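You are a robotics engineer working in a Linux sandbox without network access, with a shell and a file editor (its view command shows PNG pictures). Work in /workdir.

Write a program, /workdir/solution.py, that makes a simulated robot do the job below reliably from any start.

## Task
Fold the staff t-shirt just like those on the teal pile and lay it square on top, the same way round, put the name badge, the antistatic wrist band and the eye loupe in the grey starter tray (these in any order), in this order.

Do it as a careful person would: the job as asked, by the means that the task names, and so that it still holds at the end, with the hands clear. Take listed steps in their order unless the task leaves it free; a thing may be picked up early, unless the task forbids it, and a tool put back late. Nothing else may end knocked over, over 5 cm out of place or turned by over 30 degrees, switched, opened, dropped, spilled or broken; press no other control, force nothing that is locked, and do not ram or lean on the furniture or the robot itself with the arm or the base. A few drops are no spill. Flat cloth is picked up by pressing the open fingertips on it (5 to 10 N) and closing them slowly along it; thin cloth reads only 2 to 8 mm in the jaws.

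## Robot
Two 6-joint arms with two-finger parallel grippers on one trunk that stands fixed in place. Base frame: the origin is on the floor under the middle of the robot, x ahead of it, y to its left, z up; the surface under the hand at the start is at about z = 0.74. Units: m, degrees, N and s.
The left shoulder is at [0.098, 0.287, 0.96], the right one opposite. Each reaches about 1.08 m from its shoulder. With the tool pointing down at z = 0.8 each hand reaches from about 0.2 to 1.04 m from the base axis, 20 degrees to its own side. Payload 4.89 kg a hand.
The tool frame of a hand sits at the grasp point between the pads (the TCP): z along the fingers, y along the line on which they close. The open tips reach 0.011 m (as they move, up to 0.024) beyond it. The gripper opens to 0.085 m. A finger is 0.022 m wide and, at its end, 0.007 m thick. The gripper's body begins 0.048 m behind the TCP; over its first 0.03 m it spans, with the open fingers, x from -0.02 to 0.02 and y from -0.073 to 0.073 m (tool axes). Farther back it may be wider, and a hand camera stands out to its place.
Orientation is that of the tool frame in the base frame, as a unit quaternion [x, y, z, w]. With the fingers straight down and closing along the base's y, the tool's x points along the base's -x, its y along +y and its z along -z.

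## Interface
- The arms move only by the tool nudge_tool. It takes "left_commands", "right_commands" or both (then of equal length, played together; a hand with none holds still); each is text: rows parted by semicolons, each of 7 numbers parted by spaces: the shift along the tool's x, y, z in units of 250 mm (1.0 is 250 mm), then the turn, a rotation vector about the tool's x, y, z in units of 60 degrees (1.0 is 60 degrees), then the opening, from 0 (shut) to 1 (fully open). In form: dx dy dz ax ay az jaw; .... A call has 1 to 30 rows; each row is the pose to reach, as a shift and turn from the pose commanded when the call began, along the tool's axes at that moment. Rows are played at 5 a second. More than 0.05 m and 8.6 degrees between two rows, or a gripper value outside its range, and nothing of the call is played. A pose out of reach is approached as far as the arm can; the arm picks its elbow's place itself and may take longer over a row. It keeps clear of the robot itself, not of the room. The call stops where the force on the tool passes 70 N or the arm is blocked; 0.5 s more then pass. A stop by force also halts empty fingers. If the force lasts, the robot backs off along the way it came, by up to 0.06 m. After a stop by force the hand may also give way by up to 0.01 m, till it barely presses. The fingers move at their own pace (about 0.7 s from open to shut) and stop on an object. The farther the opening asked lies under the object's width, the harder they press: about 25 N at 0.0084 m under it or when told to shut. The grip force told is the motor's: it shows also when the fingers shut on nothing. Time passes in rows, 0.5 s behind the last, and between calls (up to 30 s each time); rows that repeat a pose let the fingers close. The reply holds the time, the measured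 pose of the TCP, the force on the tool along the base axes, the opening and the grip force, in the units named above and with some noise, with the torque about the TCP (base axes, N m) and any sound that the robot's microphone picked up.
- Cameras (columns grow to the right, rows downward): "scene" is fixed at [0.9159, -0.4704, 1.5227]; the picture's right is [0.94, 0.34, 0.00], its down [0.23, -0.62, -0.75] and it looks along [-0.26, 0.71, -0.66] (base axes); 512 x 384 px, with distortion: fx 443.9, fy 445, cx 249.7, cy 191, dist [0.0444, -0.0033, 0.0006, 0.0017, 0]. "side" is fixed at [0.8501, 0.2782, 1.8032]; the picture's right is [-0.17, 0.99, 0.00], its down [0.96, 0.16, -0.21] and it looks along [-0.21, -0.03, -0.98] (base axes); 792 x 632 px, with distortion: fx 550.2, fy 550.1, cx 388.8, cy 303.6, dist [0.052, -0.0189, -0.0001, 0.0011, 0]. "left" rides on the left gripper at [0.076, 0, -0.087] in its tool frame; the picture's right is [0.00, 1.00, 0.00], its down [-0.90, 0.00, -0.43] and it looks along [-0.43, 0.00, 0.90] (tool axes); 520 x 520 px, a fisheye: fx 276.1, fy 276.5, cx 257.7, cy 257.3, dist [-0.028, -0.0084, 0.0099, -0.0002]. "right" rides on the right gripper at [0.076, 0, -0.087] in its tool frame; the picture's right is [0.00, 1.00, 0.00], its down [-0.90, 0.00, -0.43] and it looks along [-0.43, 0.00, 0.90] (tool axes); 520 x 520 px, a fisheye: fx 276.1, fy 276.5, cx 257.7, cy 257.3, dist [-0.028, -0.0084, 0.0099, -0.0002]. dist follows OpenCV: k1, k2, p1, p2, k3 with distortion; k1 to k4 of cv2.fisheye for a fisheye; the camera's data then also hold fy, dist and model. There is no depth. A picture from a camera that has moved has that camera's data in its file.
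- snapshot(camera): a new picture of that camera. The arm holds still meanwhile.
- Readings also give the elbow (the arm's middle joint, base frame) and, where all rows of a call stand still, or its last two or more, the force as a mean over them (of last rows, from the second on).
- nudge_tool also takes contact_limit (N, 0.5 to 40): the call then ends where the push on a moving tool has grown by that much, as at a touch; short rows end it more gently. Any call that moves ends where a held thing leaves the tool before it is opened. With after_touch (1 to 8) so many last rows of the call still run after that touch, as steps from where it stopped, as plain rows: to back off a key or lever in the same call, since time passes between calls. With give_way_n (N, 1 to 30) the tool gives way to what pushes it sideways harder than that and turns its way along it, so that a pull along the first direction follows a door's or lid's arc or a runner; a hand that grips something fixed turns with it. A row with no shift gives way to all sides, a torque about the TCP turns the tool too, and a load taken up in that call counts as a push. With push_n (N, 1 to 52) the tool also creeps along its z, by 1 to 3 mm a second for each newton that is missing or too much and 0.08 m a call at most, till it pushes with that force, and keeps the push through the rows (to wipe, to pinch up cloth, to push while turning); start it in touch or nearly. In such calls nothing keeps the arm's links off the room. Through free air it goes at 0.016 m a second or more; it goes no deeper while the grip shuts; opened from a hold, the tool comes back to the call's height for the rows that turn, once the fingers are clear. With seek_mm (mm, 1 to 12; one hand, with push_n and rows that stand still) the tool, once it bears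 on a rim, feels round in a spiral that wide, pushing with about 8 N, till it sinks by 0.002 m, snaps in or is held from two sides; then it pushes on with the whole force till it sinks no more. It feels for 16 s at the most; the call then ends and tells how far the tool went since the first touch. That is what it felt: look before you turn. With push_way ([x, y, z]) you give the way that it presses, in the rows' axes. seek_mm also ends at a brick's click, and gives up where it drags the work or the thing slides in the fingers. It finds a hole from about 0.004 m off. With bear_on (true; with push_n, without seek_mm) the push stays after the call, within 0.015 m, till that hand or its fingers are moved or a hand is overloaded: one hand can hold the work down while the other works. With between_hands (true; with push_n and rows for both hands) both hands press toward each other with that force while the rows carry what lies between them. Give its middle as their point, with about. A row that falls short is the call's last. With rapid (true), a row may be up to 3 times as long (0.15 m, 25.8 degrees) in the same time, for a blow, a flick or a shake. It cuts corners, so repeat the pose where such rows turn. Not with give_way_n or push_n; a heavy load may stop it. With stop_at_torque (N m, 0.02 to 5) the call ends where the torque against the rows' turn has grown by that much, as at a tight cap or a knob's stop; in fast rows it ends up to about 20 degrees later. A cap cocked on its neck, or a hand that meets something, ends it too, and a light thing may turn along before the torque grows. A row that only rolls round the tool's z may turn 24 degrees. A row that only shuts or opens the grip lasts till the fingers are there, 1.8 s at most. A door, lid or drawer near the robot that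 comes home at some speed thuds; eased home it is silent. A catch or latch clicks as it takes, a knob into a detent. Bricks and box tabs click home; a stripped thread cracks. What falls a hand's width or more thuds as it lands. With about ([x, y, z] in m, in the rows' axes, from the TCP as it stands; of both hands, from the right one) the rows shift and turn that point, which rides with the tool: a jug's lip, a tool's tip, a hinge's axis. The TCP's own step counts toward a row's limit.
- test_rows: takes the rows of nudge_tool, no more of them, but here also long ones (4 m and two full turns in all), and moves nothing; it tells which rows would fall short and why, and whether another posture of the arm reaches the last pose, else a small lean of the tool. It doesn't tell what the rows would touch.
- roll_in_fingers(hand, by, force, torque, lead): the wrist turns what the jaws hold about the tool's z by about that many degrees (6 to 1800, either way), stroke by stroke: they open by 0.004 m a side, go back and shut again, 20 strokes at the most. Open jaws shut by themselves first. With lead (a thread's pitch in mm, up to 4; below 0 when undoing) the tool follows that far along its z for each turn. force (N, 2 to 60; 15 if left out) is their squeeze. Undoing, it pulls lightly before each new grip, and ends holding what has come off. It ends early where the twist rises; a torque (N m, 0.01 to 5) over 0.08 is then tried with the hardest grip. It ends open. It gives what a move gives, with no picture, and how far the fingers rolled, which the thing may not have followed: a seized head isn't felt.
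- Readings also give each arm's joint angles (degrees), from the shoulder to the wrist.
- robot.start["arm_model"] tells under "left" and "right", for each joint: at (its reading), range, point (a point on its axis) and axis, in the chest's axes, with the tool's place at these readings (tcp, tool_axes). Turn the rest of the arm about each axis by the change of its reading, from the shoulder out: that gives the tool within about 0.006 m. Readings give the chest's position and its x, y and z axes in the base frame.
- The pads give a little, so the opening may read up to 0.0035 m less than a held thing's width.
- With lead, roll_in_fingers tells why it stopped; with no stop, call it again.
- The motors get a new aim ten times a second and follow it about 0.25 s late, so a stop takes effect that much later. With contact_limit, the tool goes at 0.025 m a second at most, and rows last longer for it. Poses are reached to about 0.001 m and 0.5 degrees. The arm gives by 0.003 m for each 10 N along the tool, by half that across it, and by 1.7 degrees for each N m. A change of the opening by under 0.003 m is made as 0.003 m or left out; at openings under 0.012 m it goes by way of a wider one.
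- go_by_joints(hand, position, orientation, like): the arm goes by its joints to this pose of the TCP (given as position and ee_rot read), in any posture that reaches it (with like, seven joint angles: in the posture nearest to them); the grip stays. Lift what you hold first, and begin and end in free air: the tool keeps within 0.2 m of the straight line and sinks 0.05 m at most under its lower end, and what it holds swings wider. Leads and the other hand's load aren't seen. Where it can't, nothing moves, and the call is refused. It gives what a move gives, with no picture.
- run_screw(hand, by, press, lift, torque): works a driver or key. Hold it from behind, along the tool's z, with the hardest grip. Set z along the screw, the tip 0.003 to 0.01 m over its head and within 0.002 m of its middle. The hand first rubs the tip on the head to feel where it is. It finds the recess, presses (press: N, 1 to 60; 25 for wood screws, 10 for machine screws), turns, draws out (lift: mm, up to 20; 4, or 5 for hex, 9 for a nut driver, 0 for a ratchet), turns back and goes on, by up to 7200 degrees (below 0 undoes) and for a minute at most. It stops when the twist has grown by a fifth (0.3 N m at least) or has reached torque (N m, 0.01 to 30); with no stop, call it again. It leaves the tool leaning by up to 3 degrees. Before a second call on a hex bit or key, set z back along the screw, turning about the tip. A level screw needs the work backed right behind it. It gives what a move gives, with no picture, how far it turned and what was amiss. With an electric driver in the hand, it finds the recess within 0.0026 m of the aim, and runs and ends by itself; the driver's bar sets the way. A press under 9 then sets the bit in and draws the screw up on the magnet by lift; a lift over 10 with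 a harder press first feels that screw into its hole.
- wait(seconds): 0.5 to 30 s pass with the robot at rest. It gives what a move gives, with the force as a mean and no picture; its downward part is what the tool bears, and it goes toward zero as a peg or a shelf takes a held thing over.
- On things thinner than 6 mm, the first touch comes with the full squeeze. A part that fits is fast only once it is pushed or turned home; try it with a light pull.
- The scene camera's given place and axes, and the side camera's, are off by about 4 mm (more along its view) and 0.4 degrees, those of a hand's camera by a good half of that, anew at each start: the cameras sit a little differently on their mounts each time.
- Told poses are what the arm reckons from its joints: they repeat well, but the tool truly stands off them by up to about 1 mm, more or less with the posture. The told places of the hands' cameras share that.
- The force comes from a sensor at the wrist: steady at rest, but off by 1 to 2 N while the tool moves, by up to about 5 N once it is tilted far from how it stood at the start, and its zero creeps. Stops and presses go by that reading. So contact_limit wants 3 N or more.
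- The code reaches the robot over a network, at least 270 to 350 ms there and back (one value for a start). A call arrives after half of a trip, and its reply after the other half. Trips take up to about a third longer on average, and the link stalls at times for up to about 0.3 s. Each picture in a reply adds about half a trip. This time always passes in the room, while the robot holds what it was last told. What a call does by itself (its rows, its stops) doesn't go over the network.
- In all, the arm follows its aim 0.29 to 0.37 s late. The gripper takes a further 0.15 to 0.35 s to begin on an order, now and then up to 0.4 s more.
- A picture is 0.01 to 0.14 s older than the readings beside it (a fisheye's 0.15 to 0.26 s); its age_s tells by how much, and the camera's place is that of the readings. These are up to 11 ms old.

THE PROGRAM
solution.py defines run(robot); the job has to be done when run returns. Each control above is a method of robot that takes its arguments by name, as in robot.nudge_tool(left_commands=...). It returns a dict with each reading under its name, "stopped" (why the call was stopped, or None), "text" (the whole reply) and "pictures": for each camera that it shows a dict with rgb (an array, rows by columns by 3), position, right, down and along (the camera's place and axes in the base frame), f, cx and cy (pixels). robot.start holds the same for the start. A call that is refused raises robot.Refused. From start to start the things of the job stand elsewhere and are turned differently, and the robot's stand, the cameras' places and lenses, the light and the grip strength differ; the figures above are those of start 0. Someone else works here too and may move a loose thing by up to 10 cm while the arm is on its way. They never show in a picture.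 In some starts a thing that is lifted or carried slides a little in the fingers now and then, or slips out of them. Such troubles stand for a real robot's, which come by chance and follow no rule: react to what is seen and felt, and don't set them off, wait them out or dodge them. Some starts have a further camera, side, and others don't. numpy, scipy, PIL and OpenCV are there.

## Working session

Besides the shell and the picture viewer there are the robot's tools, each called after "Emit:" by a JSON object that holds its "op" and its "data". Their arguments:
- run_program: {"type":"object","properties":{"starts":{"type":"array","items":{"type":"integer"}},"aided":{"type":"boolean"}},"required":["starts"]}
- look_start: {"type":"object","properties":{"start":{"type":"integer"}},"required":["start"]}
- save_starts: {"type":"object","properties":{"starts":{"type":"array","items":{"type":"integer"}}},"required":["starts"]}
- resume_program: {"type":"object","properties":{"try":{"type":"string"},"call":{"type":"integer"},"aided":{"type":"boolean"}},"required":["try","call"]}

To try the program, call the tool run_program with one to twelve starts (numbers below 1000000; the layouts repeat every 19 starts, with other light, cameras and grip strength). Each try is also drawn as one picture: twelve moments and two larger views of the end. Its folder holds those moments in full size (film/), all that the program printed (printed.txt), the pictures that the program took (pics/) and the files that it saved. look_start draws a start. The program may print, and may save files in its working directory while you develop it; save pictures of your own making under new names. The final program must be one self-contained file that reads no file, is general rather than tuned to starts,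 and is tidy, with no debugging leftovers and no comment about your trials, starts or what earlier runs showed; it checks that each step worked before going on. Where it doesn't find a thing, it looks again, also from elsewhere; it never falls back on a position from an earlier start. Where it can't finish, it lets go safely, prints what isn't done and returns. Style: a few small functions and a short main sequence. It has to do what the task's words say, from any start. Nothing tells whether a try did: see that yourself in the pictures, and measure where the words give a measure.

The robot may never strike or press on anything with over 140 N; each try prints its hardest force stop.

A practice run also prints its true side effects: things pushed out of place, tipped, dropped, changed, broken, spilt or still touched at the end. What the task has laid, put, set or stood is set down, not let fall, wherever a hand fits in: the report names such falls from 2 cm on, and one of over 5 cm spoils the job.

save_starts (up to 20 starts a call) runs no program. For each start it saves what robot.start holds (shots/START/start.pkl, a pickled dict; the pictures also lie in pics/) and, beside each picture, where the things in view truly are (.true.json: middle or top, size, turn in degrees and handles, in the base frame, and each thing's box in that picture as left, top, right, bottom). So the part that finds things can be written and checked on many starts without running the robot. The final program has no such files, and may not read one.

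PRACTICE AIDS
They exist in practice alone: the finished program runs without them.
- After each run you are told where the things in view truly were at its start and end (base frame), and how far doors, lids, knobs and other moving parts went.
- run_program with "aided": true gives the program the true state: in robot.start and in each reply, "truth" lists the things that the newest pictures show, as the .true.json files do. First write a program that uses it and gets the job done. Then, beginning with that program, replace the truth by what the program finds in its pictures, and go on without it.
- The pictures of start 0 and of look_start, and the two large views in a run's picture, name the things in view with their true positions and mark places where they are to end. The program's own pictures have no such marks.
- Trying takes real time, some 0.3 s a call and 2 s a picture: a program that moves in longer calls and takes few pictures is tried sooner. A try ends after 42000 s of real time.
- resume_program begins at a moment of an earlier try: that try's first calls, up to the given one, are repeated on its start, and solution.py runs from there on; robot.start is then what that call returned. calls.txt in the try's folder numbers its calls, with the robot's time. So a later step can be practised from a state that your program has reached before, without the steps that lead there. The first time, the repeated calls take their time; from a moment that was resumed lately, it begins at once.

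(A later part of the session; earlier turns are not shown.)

View /tmp/m_scene.jpg

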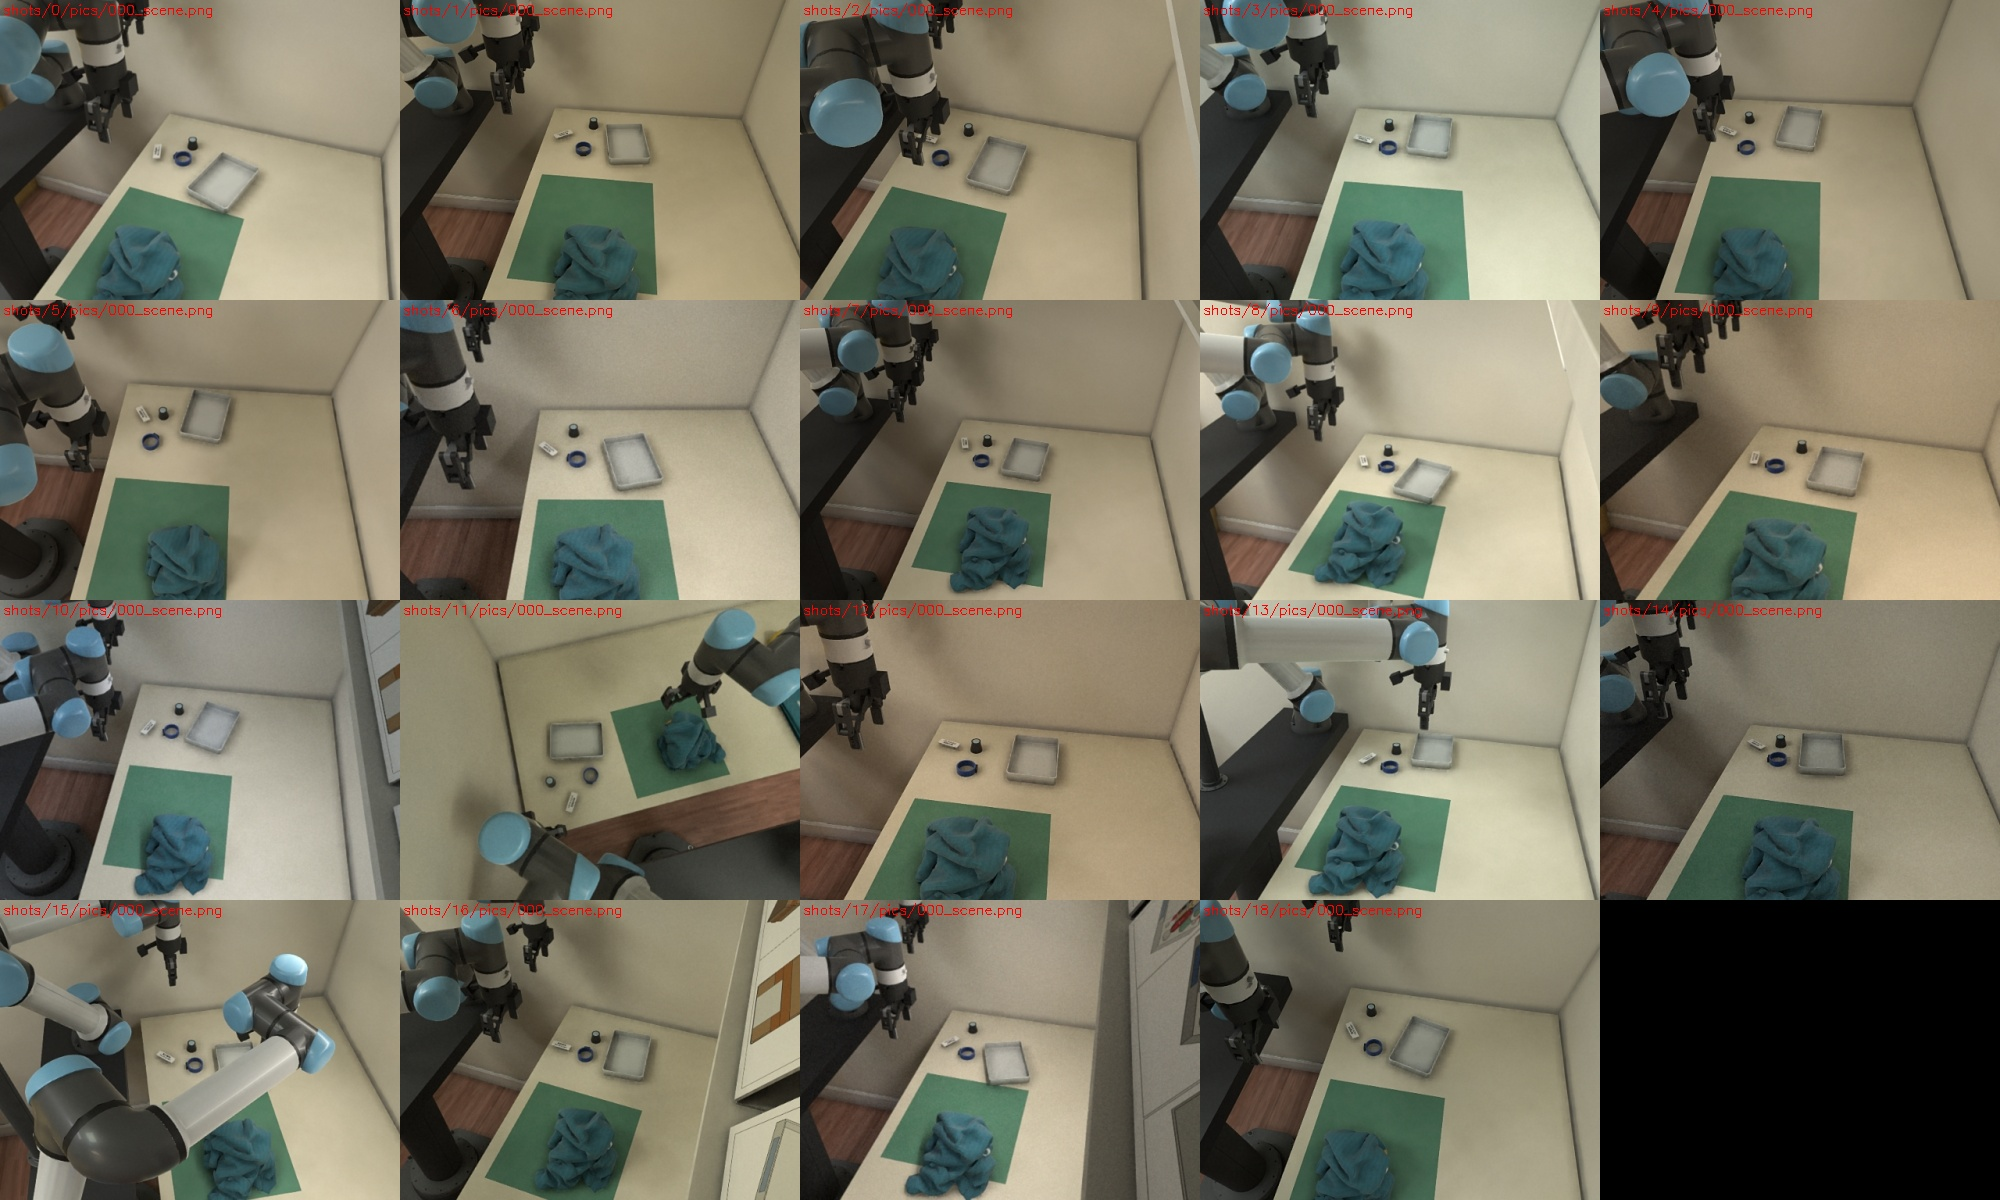

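View /tmp/m_side.jpg

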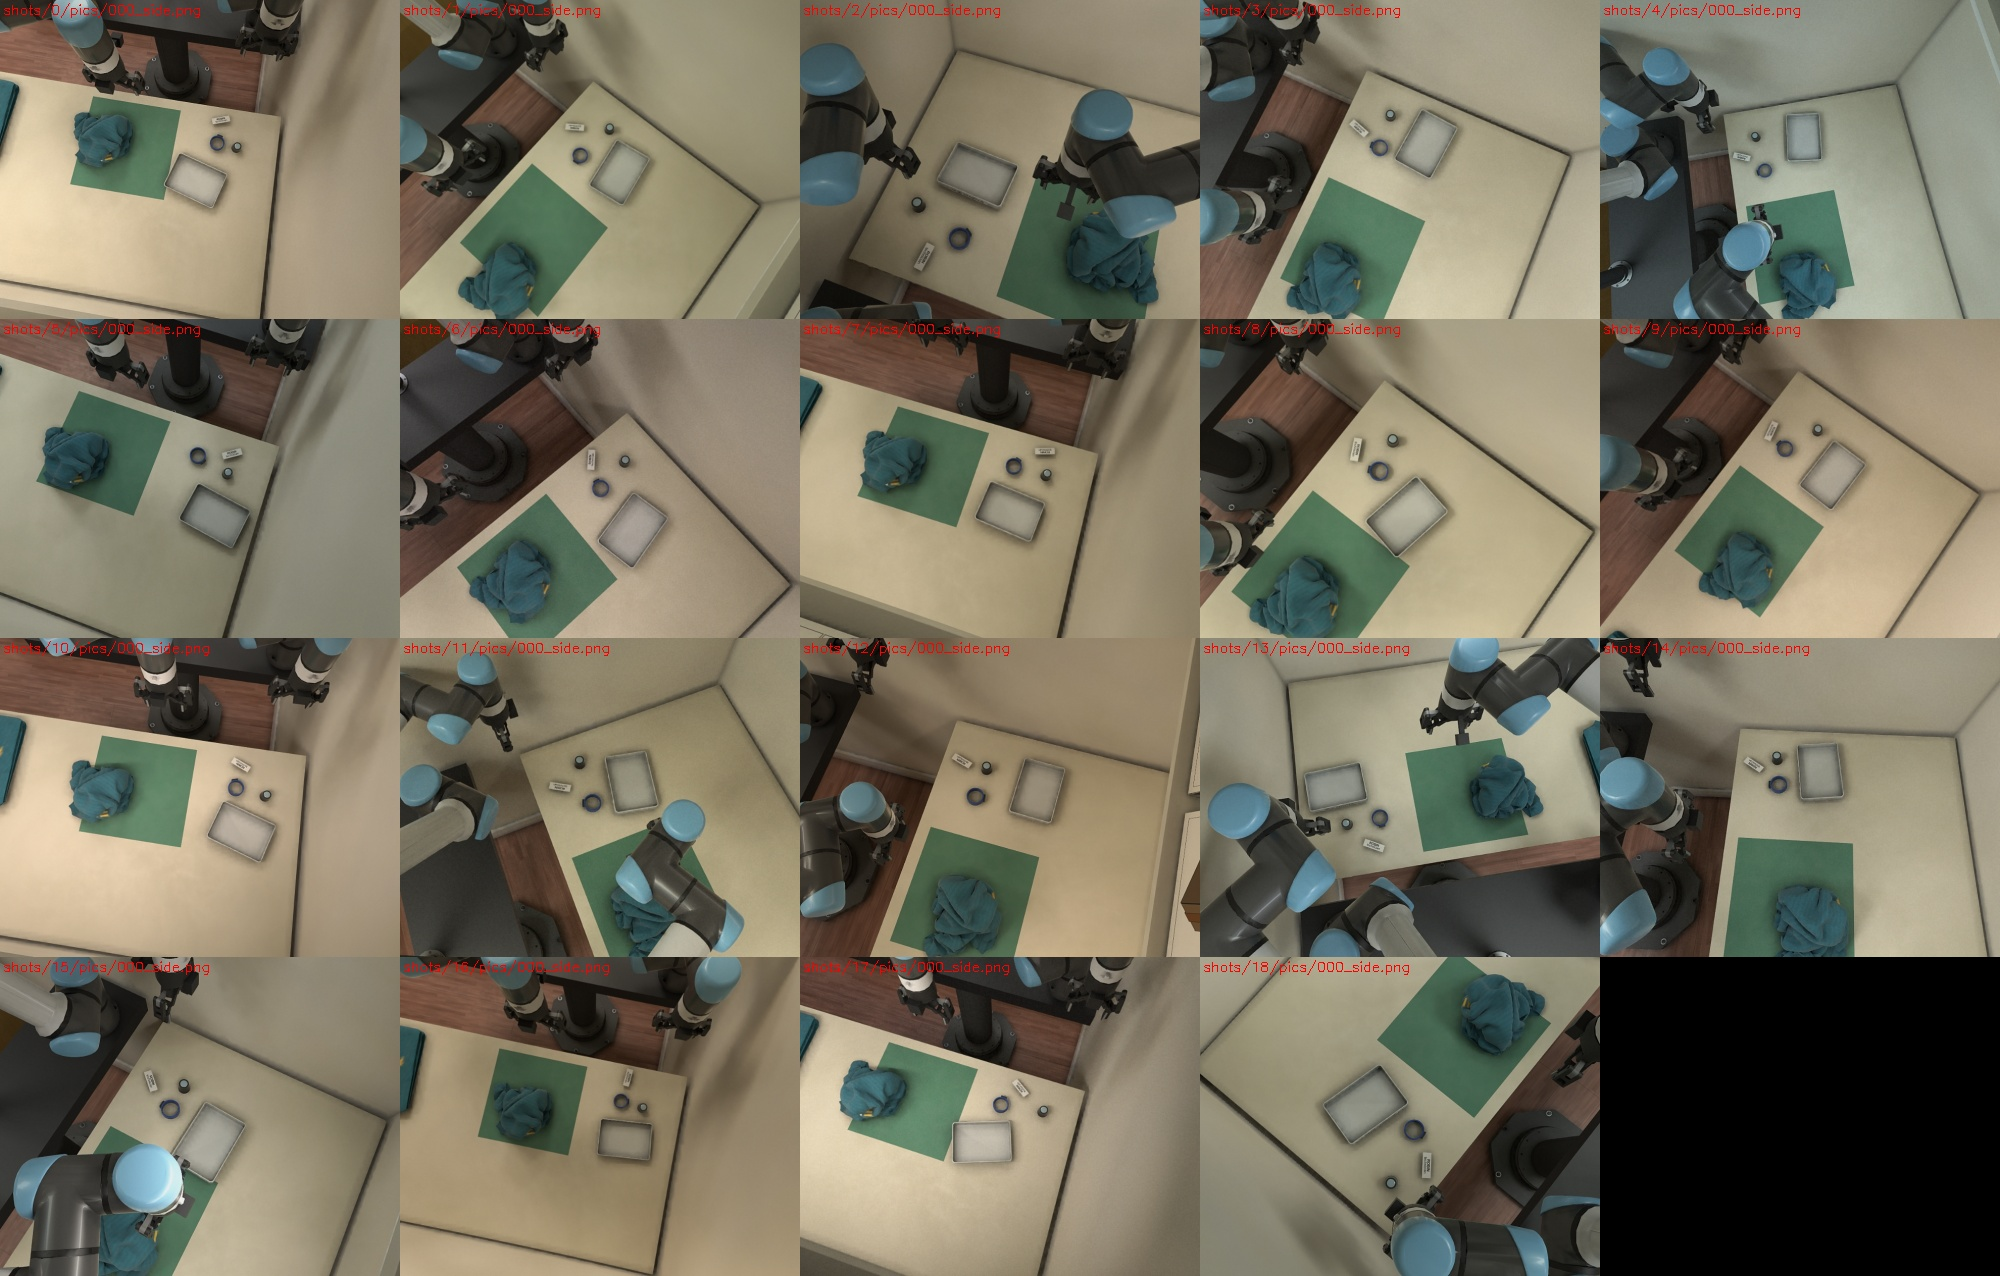

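View /tmp/m_right.jpg

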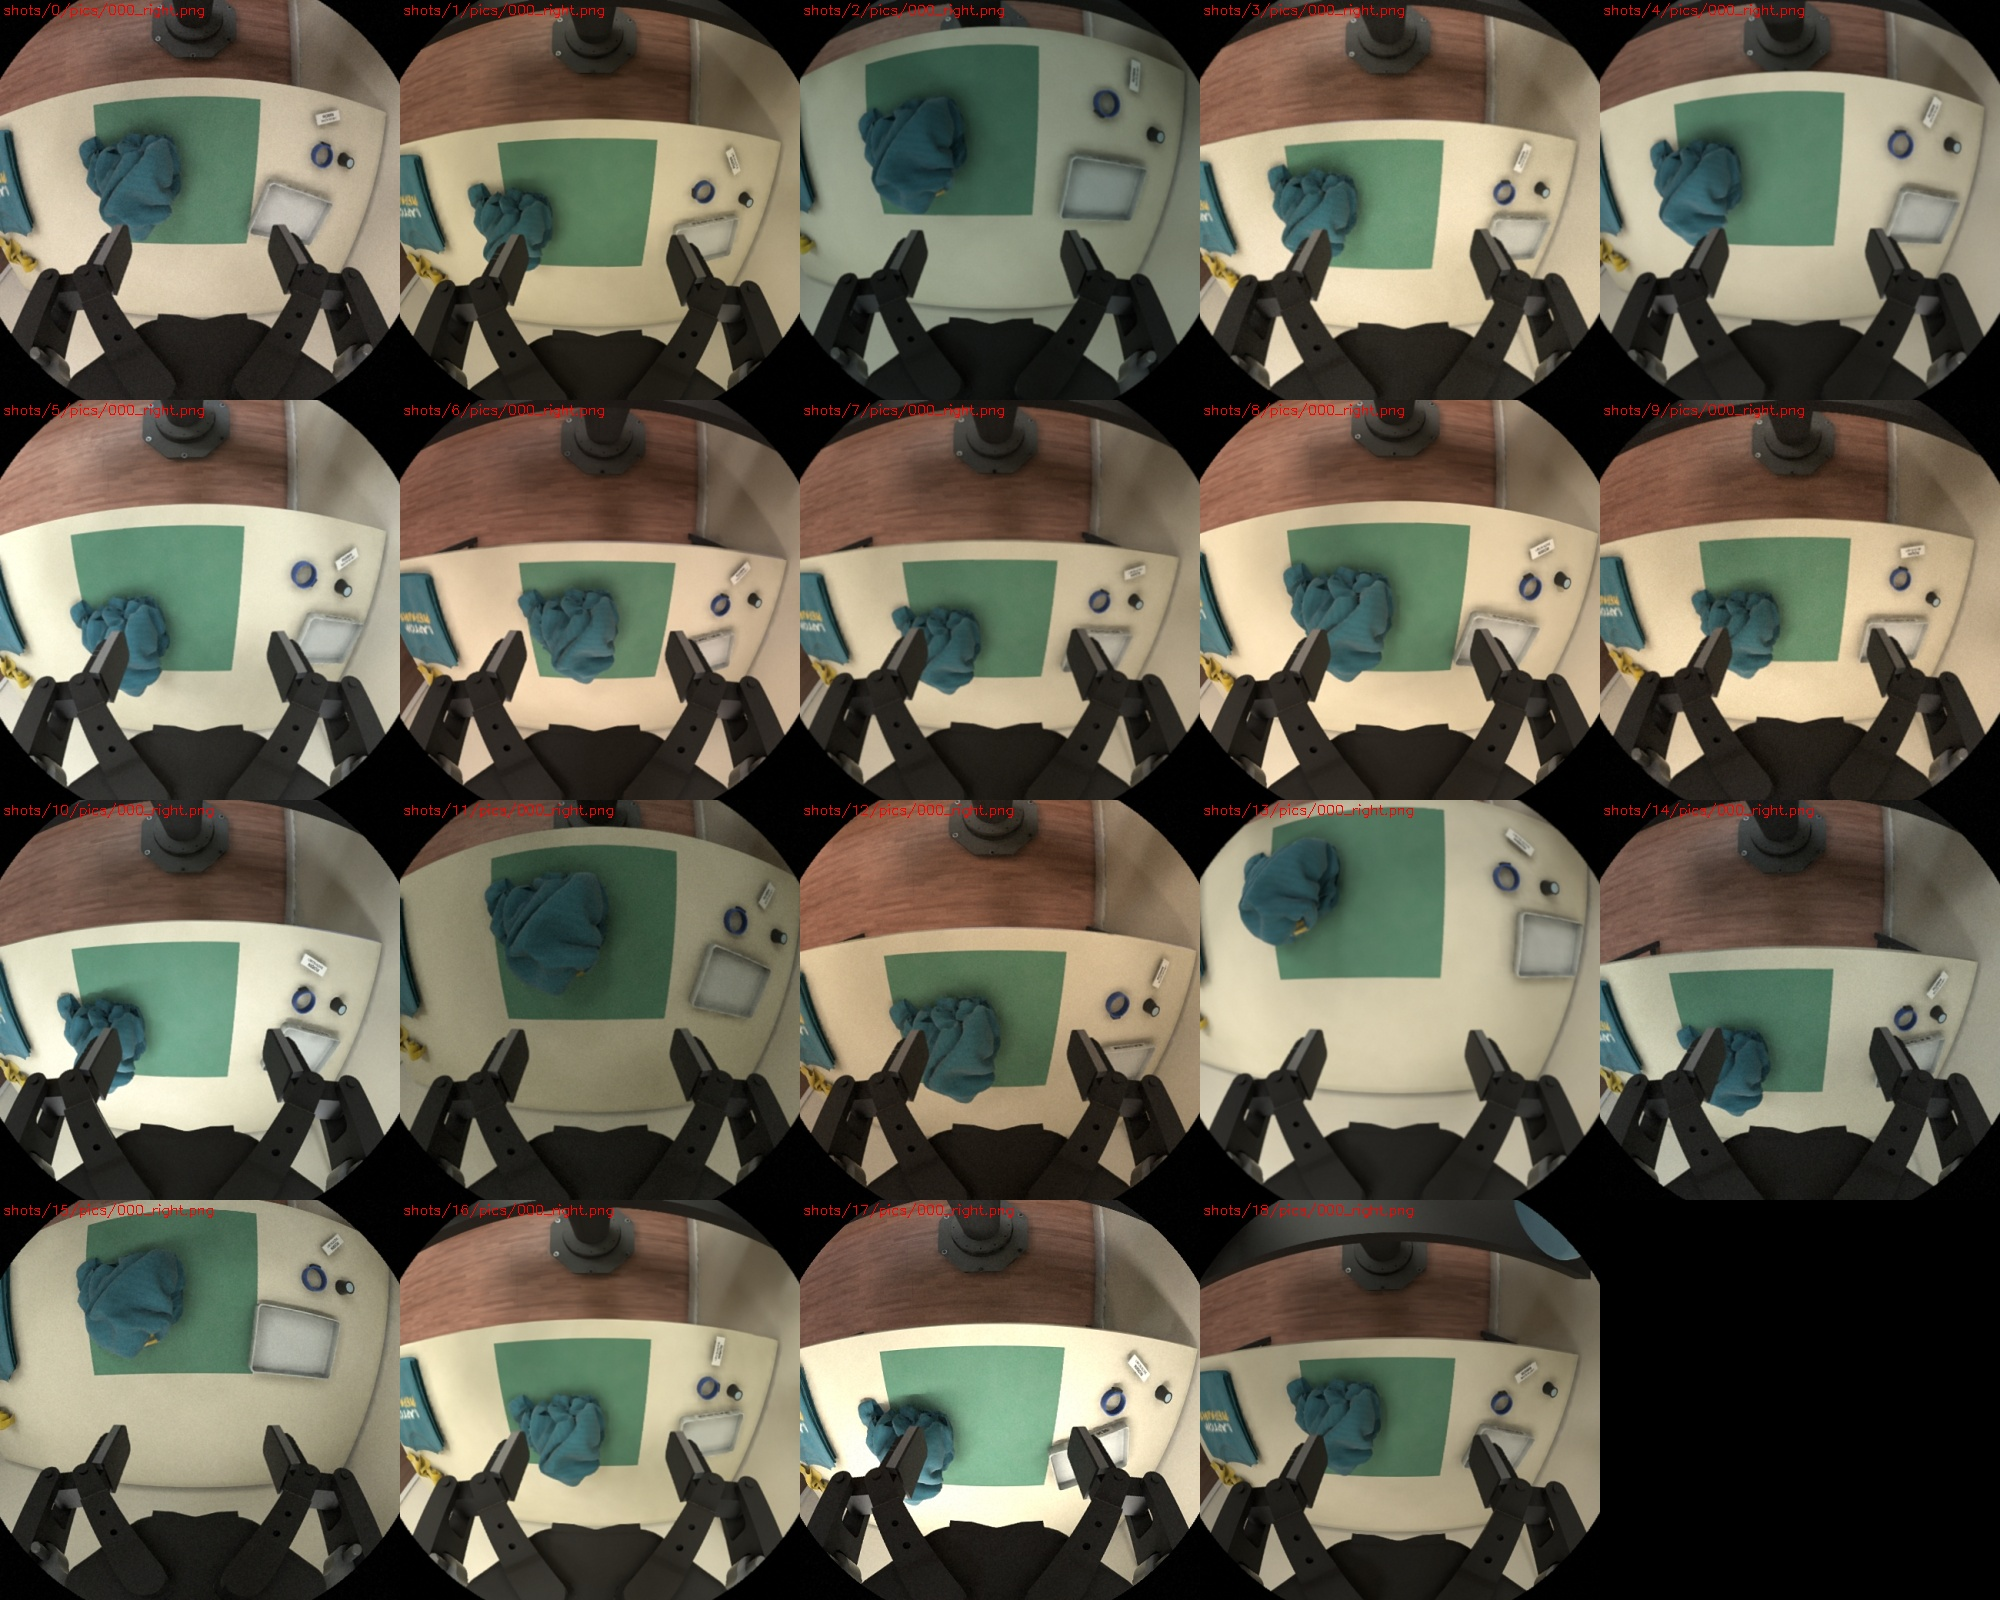

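```bash
cd /workdir; python3 -c "
import json,glob,pickle,numpy as np
for s in range(19):
    T={}
    for f in glob.glob(f'shots/{s}/pics/*.true.json'):
        for t in json.load(open(f))['things']: T[t['name']]=t
    d=pickle.load(open(f'shots/{s}/start.pkl','rb'))
    print(s,'L',d['left_position'],'R',d['right_position'],d['right_ee_rot'], 'scene',d['pictures']['scene']['position'],d['pictures']['scene']['rgb'].shape, d['pictures']['right']['rgb'].shape,d['pictures']['right']['f'])
    t=T.pop('teal staff t-shirt'); print('   ',t['centre'],t['own_corners'],t['neck'])
    print('   ',[(n[:9],t.get('centre',t.get('top')),t.get('yaw')) for n,t in T.items()])
"
```

```text
0 L [0.4112, 0.3811, 1.1148] R [0.5604, 0.0209, 1.09] [0.0, 1.0, 0.0, 0.0] scene [ 0.9159 -0.4704  1.5227] (384, 512, 3) (520, 520, 3) 276.1
    [0.64, -0.113, 0.784] [[0.545, -0.114, 0.744], [0.652, -0.095, 0.742], [0.55, -0.235, 0.752], [0.575, -0.048, 0.741]] [0.748, -0.153, 0.744]
    [('name badg', [0.488, 0.315, 0.748], 110.0), ('grey star', [0.738, 0.256, 0.744], -106.0), ('antistati', [0.578, 0.315, 0.749], -102.0), ('eye loupe', [0.587, 0.391, 0.757], -166.0)]
1 L [0.3835, 0.4085, 1.0325] R [0.4737, 0.0207, 1.1023] [0.0, 1.0, 0.0, 0.0] scene [ 0.7202 -0.5906  1.4821] (384, 512, 3) (520, 520, 3) 276.1
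    [0.677, -0.188, 0.784] [[0.583, -0.177, 0.745], [0.691, -0.172, 0.742], [0.571, -0.298, 0.752], [0.622, -0.115, 0.741]] [0.778, -0.243, 0.744]
    [('name badg', [0.503, 0.354, 0.748], -145.0), ('grey star', [0.739, 0.326, 0.744], -82.0), ('antistati', [0.589, 0.281, 0.749], 7.0), ('eye loupe', [0.608, 0.432, 0.757], -14.0)]
2 L [0.3799, 0.4121, 1.1098] R [0.4692, 0.069, 1.057] [0.0, 1.0, 0.0, 0.0] scene [ 0.7334 -0.3624  1.5478] (384, 512, 3) (520, 520, 3) 276.1
    [0.467, -0.084, 0.784] [[0.373, -0.091, 0.745], [0.478, -0.066, 0.742], [0.384, -0.211, 0.752], [0.4, -0.023, 0.741]] [0.577, -0.119, 0.744]
    [('name badg', [0.297, 0.359, 0.748], 175.0), ('grey star', [0.562, 0.31, 0.744], -94.0), ('antistati', [0.375, 0.289, 0.749], 55.0), ('eye loupe', [0.421, 0.435, 0.757], -71.0), ('grey star', [0.562, 0.31, 0.755], -94.0)]
3 L [0.3313, 0.4528, 1.023] R [0.4709, 0.0551, 1.091] [0.0, 1.0, 0.0, 0.0] scene [ 0.7024 -0.5318  1.4752] (384, 512, 3) (520, 520, 3) 276.1
    [0.625, -0.138, 0.784] [[0.531, -0.125, 0.744], [0.64, -0.122, 0.742], [0.518, -0.245, 0.752], [0.572, -0.064, 0.741]] [0.726, -0.195, 0.744]
    [('name badg', [0.495, 0.344, 0.748], 163.0), ('grey star', [0.726, 0.388, 0.744], -95.0), ('antistati', [0.585, 0.312, 0.749], -86.0), ('eye loupe', [0.575, 0.43, 0.757], -67.0)]
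4 L [0.3536, 0.4347, 1.0472] R [0.47, 0.0599, 1.0692] [-0.002, 1.0, 0.003, -0.001] scene [ 0.6866 -0.4551  1.5631] (384, 512, 3) (520, 520, 3) 276.1
    [0.553, -0.156, 0.784] [[0.458, -0.149, 0.744], [0.566, -0.139, 0.742], [0.452, -0.27, 0.752], [0.495, -0.086, 0.741]] [0.657, -0.207, 0.744]
    [('name badg', [0.384, 0.349, 0.748], 157.0), ('grey star', [0.649, 0.384, 0.744], -98.0), ('antistati', [0.465, 0.276, 0.749], -81.0), ('eye loupe', [0.453, 0.423, 0.757], -40.0), ('grey star', [0.649, 0.384, 0.755], -98.0)]
5 L [0.3794, 0.413, 1.0218] R [0.5571, 0.0623, 1.0503] [0.0, 1.0, 0.0, -0.001] scene [ 0.8106 -0.283   1.6455] (384, 512, 3) (520, 520, 3) 276.1
    [0.759, -0.101, 0.784] [[0.665, -0.112, 0.744], [0.769, -0.081, 0.742], [0.683, -0.232, 0.752], [0.688, -0.043, 0.741]] [0.871, -0.13, 0.744]
    [('name badg', [0.566, 0.398, 0.748], 125.0), ('grey star', [0.788, 0.408, 0.744], -99.0), ('antistati', [0.612, 0.289, 0.749], 149.0), ('eye loupe', [0.638, 0.405, 0.757], -84.0)]
6 L [0.3797, 0.4123, 1.0669] R [0.4726, -0.0291, 1.1017] [0.0, 1.0, 0.0, -0.001] scene [ 0.692  -0.4438  1.5732] (384, 512, 3) (520, 520, 3) 276.1
    [0.678, -0.077, 0.784] [[0.584, -0.083, 0.745], [0.69, -0.058, 0.742], [0.594, -0.204, 0.752], [0.611, -0.015, 0.741]] [0.788, -0.113, 0.744]
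    [('name badg', [0.532, 0.339, 0.748], 136.0), ('grey star', [0.797, 0.287, 0.744], -78.0), ('antistati', [0.624, 0.299, 0.749], -102.0), ('eye loupe', [0.61, 0.421, 0.757], -120.0)]
7 L [0.3962, 0.3962, 1.0567] R [0.4743, 0.0156, 1.1027] [0.0, 1.0, 0.0, 0.0] scene [ 0.8689 -0.8675  1.6662] (384, 512, 3) (520, 520, 3) 276.1
    [0.732, -0.124, 0.784] [[0.637, -0.124, 0.744], [0.744, -0.106, 0.742], [0.641, -0.246, 0.752], [0.668, -0.059, 0.741]] [0.84, -0.165, 0.744]
    [('name badg', [0.534, 0.363, 0.748], -72.0), ('grey star', [0.777, 0.305, 0.744], -96.0), ('antistati', [0.616, 0.274, 0.749], -109.0), ('eye loupe', [0.617, 0.39, 0.757], -88.0)]
8 L [0.3837, 0.4088, 1.02] R [0.5604, 0.0148, 1.0439] [0.0, 1.0, 0.001, 0.0] scene [ 0.9824 -0.8653  1.55  ] (384, 512, 3) (520, 520, 3) 276.1
    [0.698, -0.095, 0.784] [[0.604, -0.087, 0.744], [0.712, -0.079, 0.742], [0.596, -0.207, 0.752], [0.641, -0.024, 0.741]] [0.801, -0.147, 0.744]
    [('name badg', [0.548, 0.323, 0.748], -63.0), ('grey star', [0.786, 0.256, 0.744], -101.0), ('antistati', [0.639, 0.311, 0.749], -63.0), ('eye loupe', [0.618, 0.411, 0.757], -71.0), ('grey star', [0.786, 0.256, 0.755], -101.0)]
9 L [0.4047, 0.3878, 1.1206] R [0.4735, 0.0321, 1.1214] [0.0, 1.0, 0.0, 0.0] scene [ 0.8517 -0.5899  1.375 ] (384, 512, 3) (520, 520, 3) 276.1
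    [0.691, -0.113, 0.784] [[0.597, -0.114, 0.745], [0.704, -0.095, 0.742], [0.601, -0.235, 0.752], [0.628, -0.048, 0.741]] [0.8, -0.154, 0.744]
    [('name badg', [0.488, 0.31, 0.748], -77.0), ('grey star', [0.75, 0.308, 0.744], -92.0), ('antistati', [0.561, 0.288, 0.749], -96.0), ('eye loupe', [0.617, 0.408, 0.757], -27.0)]
10 L [0.3887, 0.4039, 1.0177] R [0.4693, 0.0651, 1.0581] [0.0, 1.0, 0.0, 0.0] scene [ 0.7993 -0.6086  1.9128] (384, 512, 3) (520, 520, 3) 276.1
    [0.684, -0.15, 0.784] [[0.59, -0.141, 0.744], [0.698, -0.134, 0.742], [0.581, -0.262, 0.752], [0.628, -0.079, 0.741]] [0.787, -0.203, 0.744]
    [('name badg', [0.506, 0.316, 0.748], -113.0), ('grey star', [0.744, 0.345, 0.744], -107.0), ('antistati', [0.59, 0.309, 0.749], -74.0), ('eye loupe', [0.606, 0.417, 0.757], 171.0)]
11 L [0.3078, 0.4684, 1.0313] R [0.5606, 0.0007, 1.0523] [-0.001, 1.0, 0.001, 0.001] scene [0.2607 0.3359 1.7589] (384, 512, 3) (520, 520, 3) 276.1
    [0.521, -0.081, 0.784] [[0.427, -0.079, 0.744], [0.534, -0.063, 0.742], [0.428, -0.2, 0.752], [0.459, -0.014, 0.741]] [0.628, -0.125, 0.744]
    [('name badg', [0.417, 0.381, 0.748], 149.0), ('grey star', [0.637, 0.309, 0.744], -102.0), ('antistati', [0.492, 0.292, 0.749], -111.0), ('eye loupe', [0.508, 0.44, 0.757], -168.0), ('grey star', [0.637, 0.309, 0.755], -102.0)]
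12 L [0.3849, 0.4076, 1.1235] R [0.5599, 0.0205, 1.0307] [0.0, 1.0, -0.001, 0.001] scene [ 0.8992 -0.5319  1.4107] (384, 512, 3) (520, 520, 3) 276.1
    [0.754, -0.072, 0.784] [[0.66, -0.081, 0.744], [0.765, -0.052, 0.742], [0.676, -0.201, 0.752], [0.685, -0.012, 0.741]] [0.866, -0.103, 0.744]
    [('name badg', [0.598, 0.396, 0.748], 164.0), ('grey star', [0.87, 0.359, 0.744], -91.0), ('antistati', [0.682, 0.286, 0.749], 95.0), ('eye loupe', [0.686, 0.393, 0.757], 89.0)]
13 L [0.3372, 0.4479, 1.092] R [0.5575, 0.0598, 1.0619] [0.0, 1.0, 0.0, 0.0] scene [ 0.6816 -0.8641  1.523 ] (384, 512, 3) (520, 520, 3) 276.1
    [0.433, -0.145, 0.784] [[0.338, -0.138, 0.744], [0.446, -0.128, 0.742], [0.332, -0.259, 0.752], [0.375, -0.075, 0.741]] [0.537, -0.196, 0.744]
    [('name badg', [0.316, 0.31, 0.748], -118.0), ('grey star', [0.537, 0.411, 0.744], -87.0), ('antistati', [0.403, 0.276, 0.749], -83.0), ('eye loupe', [0.403, 0.391, 0.757], -4.0), ('grey star', [0.537, 0.411, 0.755], -87.0)]
14 L [0.3307, 0.453, 1.1038] R [0.4674, 0.079, 1.05] [0.0, 1.0, 0.0, -0.001] scene [ 0.8548 -0.5452  1.3877] (384, 512, 3) (520, 520, 3) 276.1
    [0.75, -0.085, 0.784] [[0.656, -0.088, 0.744], [0.762, -0.066, 0.742], [0.662, -0.209, 0.752], [0.685, -0.021, 0.741]] [0.859, -0.124, 0.744]
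    [('name badg', [0.544, 0.4, 0.748], 148.0), ('grey star', [0.768, 0.385, 0.744], -83.0), ('antistati', [0.631, 0.333, 0.749], -88.0), ('eye loupe', [0.622, 0.429, 0.757], -103.0)]
15 L [0.3525, 0.4364, 1.0425] R [0.5591, 0.0302, 1.0749] [0.0, 1.0, 0.0, 0.0] scene [ 0.2584 -0.5896  1.8996] (384, 512, 3) (520, 520, 3) 276.1
    [0.466, -0.092, 0.784] [[0.372, -0.086, 0.744], [0.48, -0.075, 0.742], [0.367, -0.208, 0.752], [0.407, -0.023, 0.741]] [0.571, -0.141, 0.744]
    [('name badg', [0.306, 0.328, 0.748], -43.0), ('grey star', [0.552, 0.24, 0.744], -93.0), ('antistati', [0.401, 0.277, 0.749], -93.0), ('eye loupe', [0.406, 0.361, 0.757], -103.0), ('grey star', [0.552, 0.24, 0.755], -93.0)]
16 L [0.3908, 0.4025, 1.0396] R [0.4727, 0.0352, 1.103] [-0.001, 1.0, 0.0, 0.0] scene [ 0.9419 -0.5917  1.8211] (384, 512, 3) (520, 520, 3) 276.1
    [0.695, -0.047, 0.784] [[0.6, -0.052, 0.744], [0.706, -0.029, 0.742], [0.61, -0.173, 0.752], [0.628, 0.015, 0.741]] [0.804, -0.083, 0.744]
    [('name badg', [0.483, 0.317, 0.748], -4.0), ('grey star', [0.723, 0.35, 0.744], -84.0), ('antistati', [0.579, 0.31, 0.749], -173.0), ('eye loupe', [0.588, 0.395, 0.757], 154.0), ('grey star', [0.723, 0.35, 0.755], -84.0)]
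17 L [0.3505, 0.4899, 1.0712] R [0.4677, 0.0773, 1.0262] [0.0, 1.0, 0.0, 0.0] scene [ 0.9413 -0.7587  1.6916] (384, 512, 3) (520, 520, 3) 276.1
    [0.682, -0.116, 0.784] [[0.589, -0.106, 0.744], [0.696, -0.1, 0.742], [0.578, -0.227, 0.752], [0.627, -0.044, 0.741]] [0.785, -0.17, 0.744]
    [('name badg', [0.497, 0.373, 0.748], -125.0), ('grey star', [0.728, 0.304, 0.744], -70.0), ('antistati', [0.576, 0.325, 0.749], -95.0), ('eye loupe', [0.556, 0.475, 0.757], 119.0), ('grey star', [0.728, 0.304, 0.755], -70.0)]
18 L [0.4213, 0.4971, 1.045] R [0.3814, 0.0722, 1.1046] [0.001, 1.0, 0.0, 0.001] scene [ 0.7159 -0.2759  1.6583] (384, 512, 3) (520, 520, 3) 276.1
    [0.562, -0.065, 0.784] [[0.468, -0.062, 0.745], [0.575, -0.047, 0.742], [0.467, -0.183, 0.752], [0.501, 0.003, 0.741]] [0.669, -0.11, 0.744]
    [('name badg', [0.441, 0.39, 0.748], 127.0), ('grey star', [0.679, 0.367, 0.744], -104.0), ('antistati', [0.527, 0.335, 0.749], -82.0), ('eye loupe', [0.486, 0.489, 0.757], -65.0), ('grey star', [0.679, 0.367, 0.755], -104.0)]
```

```bash
cd /workdir; cat > dev/base0.py <<'E'
import numpy as np, cv2, pickle, time
from scipy.spatial.transform import Rotation as Rot, Slerp
DOWN = Rot.from_quat([0, 1, 0, 0])
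def down(yaw=0.0, pitch=0.0, roll=0.0):
    return Rot.from_euler('z', yaw, degrees=True) * Rot.from_euler('y', pitch, degrees=True) * Rot.from_euler('x', roll, degrees=True) * DOWN
class Rig:
    def __init__(s, robot):
        s.r = robot; s.last = robot.start; s.n = 0
        s.jaw = {h: (1.0 if robot.start[h+'_grip_width'] > 0.08 else 0.0 if robot.start[h+'_grasp_force']>3 else robot.start[h+'_grip_width']/0.085) for h in ('left', 'right')}
    def pos(s, h): return np.array(s.last[h + '_position'])
    def rot(s, h): return Rot.from_quat(s.last[h + '_ee_rot'])
    def force(s, h): return np.array(s.last[h + '_ft_force'])
    def play(s, paths, **kw):
        n = len(next(iter(paths.values())))
        for a in range(0, n, 30):
            args = {}
            for h, path in paths.items():
                p0, r0 = s.pos(h), s.rot(h)
                rows = []
                for p, r, j in path[a:a + 30]:
                    rows.append(' '.join('%.5f' % v for v in [*(r0.inv().apply(p - p0) / 0.25), *((r0.inv() * r).as_rotvec(degrees=True) / 60), j]))
                    s.jaw[h] = j
                args[h + '_commands'] = '; '.join(rows)
            s.last = s.r.nudge_tool(**args, **kw)
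            if s.last['stopped']:
                print('STOP', s.last['stopped']); break
        return s.last
    def move(s, step=0.045, turn=8.0, hold=0, opts={}, **goals):
        n = 1; G = {}
        for h, g in goals.items():
            p = s.pos(h) if g[0] is None else np.array(g[0], float)
            r = s.rot(h) if len(g) < 2 or g[1] is None else g[1]
            j = s.jaw[h] if len(g) < 3 or g[2] is None else g[2]
            G[h] = p, r, j
            n = max(n, int(np.ceil(np.linalg.norm(p - s.pos(h)) / step)), int(np.ceil(np.degrees((s.rot(h).inv() * r).magnitude()) / turn)))
        paths = {}
        for h, (p, r, j) in G.items():
            sl = Slerp([0, 1], Rot.concatenate([s.rot(h), r]))
            paths[h] = [(s.pos(h) + (p - s.pos(h)) * t, sl(t), j) for t in np.arange(1, n + 1) / n] + [(p, r, j)] * hold
        return s.play(paths, **opts)
    def snap(s, cam, tag=''):
        r = s.r.snapshot(camera=cam)
        pic = r['pictures'][cam]
        s.n += 1
        pickle.dump((pic, r.get('truth')), open('snap_%02d_%s_%s.pkl' % (s.n, cam, tag), 'wb'))
        return pic
    def tell(s, tag=''):
        L = s.last
        print(tag, 't=%.1f' % L['time_s'], *['%s p=%s f=%s w=%.4f g=%.1f' % (h[0], L[h + '_position'], L[h + '_ft_force'], L[h + '_grip_width'], L[h + '_grasp_force']) for h in ('left', 'right')])
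E
cat dev/base0.py > solution.py; cat >> solution.py <<'E'
def run(robot):
    import os
    print(os.getcwd(), os.listdir('.'))
    g = Rig(robot)
    t=time.time()
    r = g.move(right=([0.65, -0.55, 1.1], down(0)))
    print(time.time()-t, r.keys(), r['text'], r['pictures'].keys())
    print(r.get('truth'))
    t=time.time(); g.snap('right'); print('snap',time.time()-t)
    r=robot.snapshot(camera='scene'); print(r.keys(), r['text'], r.get('truth'))
    g.move(right=([0.65, -0.65, 0.95], down(0, 25))); g.tell(); g.snap('right')
    g.move(right=([0.65, -0.65, 1.15], down(0, 25))); g.tell(); g.snap('right')
    g.move(right=([0.5, -0.3, 1.2], down(0, -45))); g.tell(); g.snap('right')
    g.move(right=([0.7, -0.2, 1.2], down(0, 25))); g.tell(); g.snap('right')
    g.move(right=([0.7, -0.15, 0.98], down(0, 25))); g.tell(); g.snap('right')
    print(robot.start.get('truth'))
E
```

```text
(no output)
```

Emit:
{"op": "run_program", "data": {"starts": [0], "aided": true}}

```text
start 0: the program ran to its end; ended at 21 s after 13 calls; force stops 0; side effects: none; picture: runs/003_start0/film.png
truly, at the start (base frame, m): teal staff t-shirt middle [0.64, -0.113, 0.784], its own corners (two of the hem, then the upper outer ends) [[0.545, -0.114, 0.744], [0.652, -0.095, 0.742], [0.55, -0.235, 0.752], [0.575, -0.048, 0.741]], the middle of its top edge [0.748, -0.153, 0.744], 12% lying open; name badge middle [0.488, 0.315, 0.748], turned 110.0 degrees; grey starter tray inside top [0.738, 0.256, 0.744], turned -106.0 degrees; antistatic wrist band middle [0.578, 0.315, 0.749], turned -102.0 degrees; eye loupe middle [0.587, 0.391, 0.757], turned -166.0 degrees
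truly, at the end (base frame, m): teal staff t-shirt middle [0.64, -0.113, 0.784], its own corners (two of the hem, then the upper outer ends) [[0.545, -0.114, 0.744], [0.652, -0.095, 0.742], [0.55, -0.235, 0.752], [0.575, -0.048, 0.741]], the middle of its top edge [0.748, -0.153, 0.744], 12% lying open; name badge middle [0.488, 0.315, 0.748], turned 110.0 degrees; grey starter tray inside top [0.738, 0.256, 0.744], turned -106.0 degrees; antistatic wrist band middle [0.578, 0.315, 0.749], turned -102.0 degrees; eye loupe middle [0.587, 0.391, 0.757], turned -166.0 degrees
], [0.575, -0.048, 0.741]], 'lies_open': 0.12, 'neck': [0.748, -0.153, 0.744]}, {'name': 'name badge', 'centre': [0.488, 0.315, 0.748], 'size': [0.07, 0.024, 0.016], 'yaw': 110.0, 'tilt': 0, 'foot_top_z': [0.74, 0.756]}, {'name': 'grey starter tray inside', 'top': [0.738, 0.256, 0.744], 'size': [0.19, 0.13], 'yaw': -106.0}, {'name': 'antistatic wrist band', 'centre': [0.578, 0.315, 0.749], 'size': [0.056, 0.06, 0.019], 'yaw': -102.0, 'tilt': 0, 'foot_top_z': [0.74, 0.759]}, {'name': 'eye loupe', 'centre': [0.587, 0.391, 0.757], 'size': [0.038, 0.038, 0.034], 'yaw': -166.0, 'tilt': 0, 'foot_top_z': [0.74, 0.774]}, {'name': 'folded teal t-shirt', 'centre': [0.655, -0.634, 0.769], 'size': [0.286, 0.372, 0.02], 'yaw': -89.0, 'tilt': 0, 'foot_top_z': [0.76, 0.779]}, {'name': 'folded teal t-shirt', 'centre': [0.661, -0.641, 0.749], 'size': [0.286, 0.372, 0.02], 'yaw': -91.0, 'tilt': 0, 'foot_top_z': [0.736, 0.762]}]
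 t=7.5 l p=[0.4114, 0.3809, 1.1149] f=[-0.5, -0.5, 0.2] w=0.0851 g=0.0 r p=[0.6496, -0.6502, 0.9498] f=[-0.4, -0.5, -2.2] w=0.0851 g=0.1
 t=10.2 l p=[0.4112, 0.3811, 1.1148] f=[-0.1, 0.3, 0.5] w=0.0851 g=0.0 r p=[0.6499, -0.6495, 1.1509] f=[-0.3, -0.6, -2.6] w=0.0851 g=0.1
 t=14.4 l p=[0.4112, 0.3811, 1.1148] f=[0.0, -0.3, 0.5] w=0.0851 g=0.0 r p=[0.5006, -0.301, 1.1991] f=[-2.4, 1.9, 4.0] w=0.0851 g=0.1
 t=17.8 l p=[0.4112, 0.3813, 1.1149] f=[0.1, -0.4, -0.1] w=0.0851 g=0.0 r p=[0.6902, -0.2052, 1.1996] f=[-0.5, -0.8, -2.7] w=0.0851 g=0.1
 t=20.6 l p=[0.411, 0.3812, 1.1149] f=[-0.6, 0.2, 0.0] w=0.0851 g=0.1 r p=[0.6988, -0.1493, 0.9804] f=[-0.6, -0.7, -2.3] w=0.0851 g=0.0
[{'name': 'teal staff t-shirt', 'centre': [0.64, -0.113, 0.784], 'corners': [[0.743, -0.194, 0.75], [0.709, -0.042, 0.801], [0.555, -0.035, 0.743], [0.564, -0.255, 0.747]], 'top_z': 0.884, 'own_corners': [[0.545, -0.114, 0.744], [0.652, -0.095, 0.742], [0.55, -0.235, 0.752], [0.575, -0.048, 0.741]], 'lies_open': 0.12, 'neck': [0.748, -0.153, 0.744]}, {'name': 'name badge', 'centre': [0.488, 0.315, 0.748], 'size': [0.07, 0.024, 0.016], 'yaw': 110.0, 'tilt': 0, 'foot_top_z': [0.74, 0.756]}, {'name': 'grey starter tray inside', 'top': [0.738, 0.256, 0.744], 'size': [0.19, 0.13], 'yaw': -106.0}, {'name': 'antistatic wrist band', 'centre': [0.578, 0.315, 0.749], 'size': [0.056, 0.06, 0.019], 'yaw': -102.0, 'tilt': 0, 'foot_top_z': [0.74, 0.759]}, {'name': 'eye loupe', 'centre': [0.587, 0.391, 0.757], 'size': [0.038, 0.038, 0.034], 'yaw': -166.0, 'tilt': 0, 'foot_top_z': [0.74, 0.774]}]
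```

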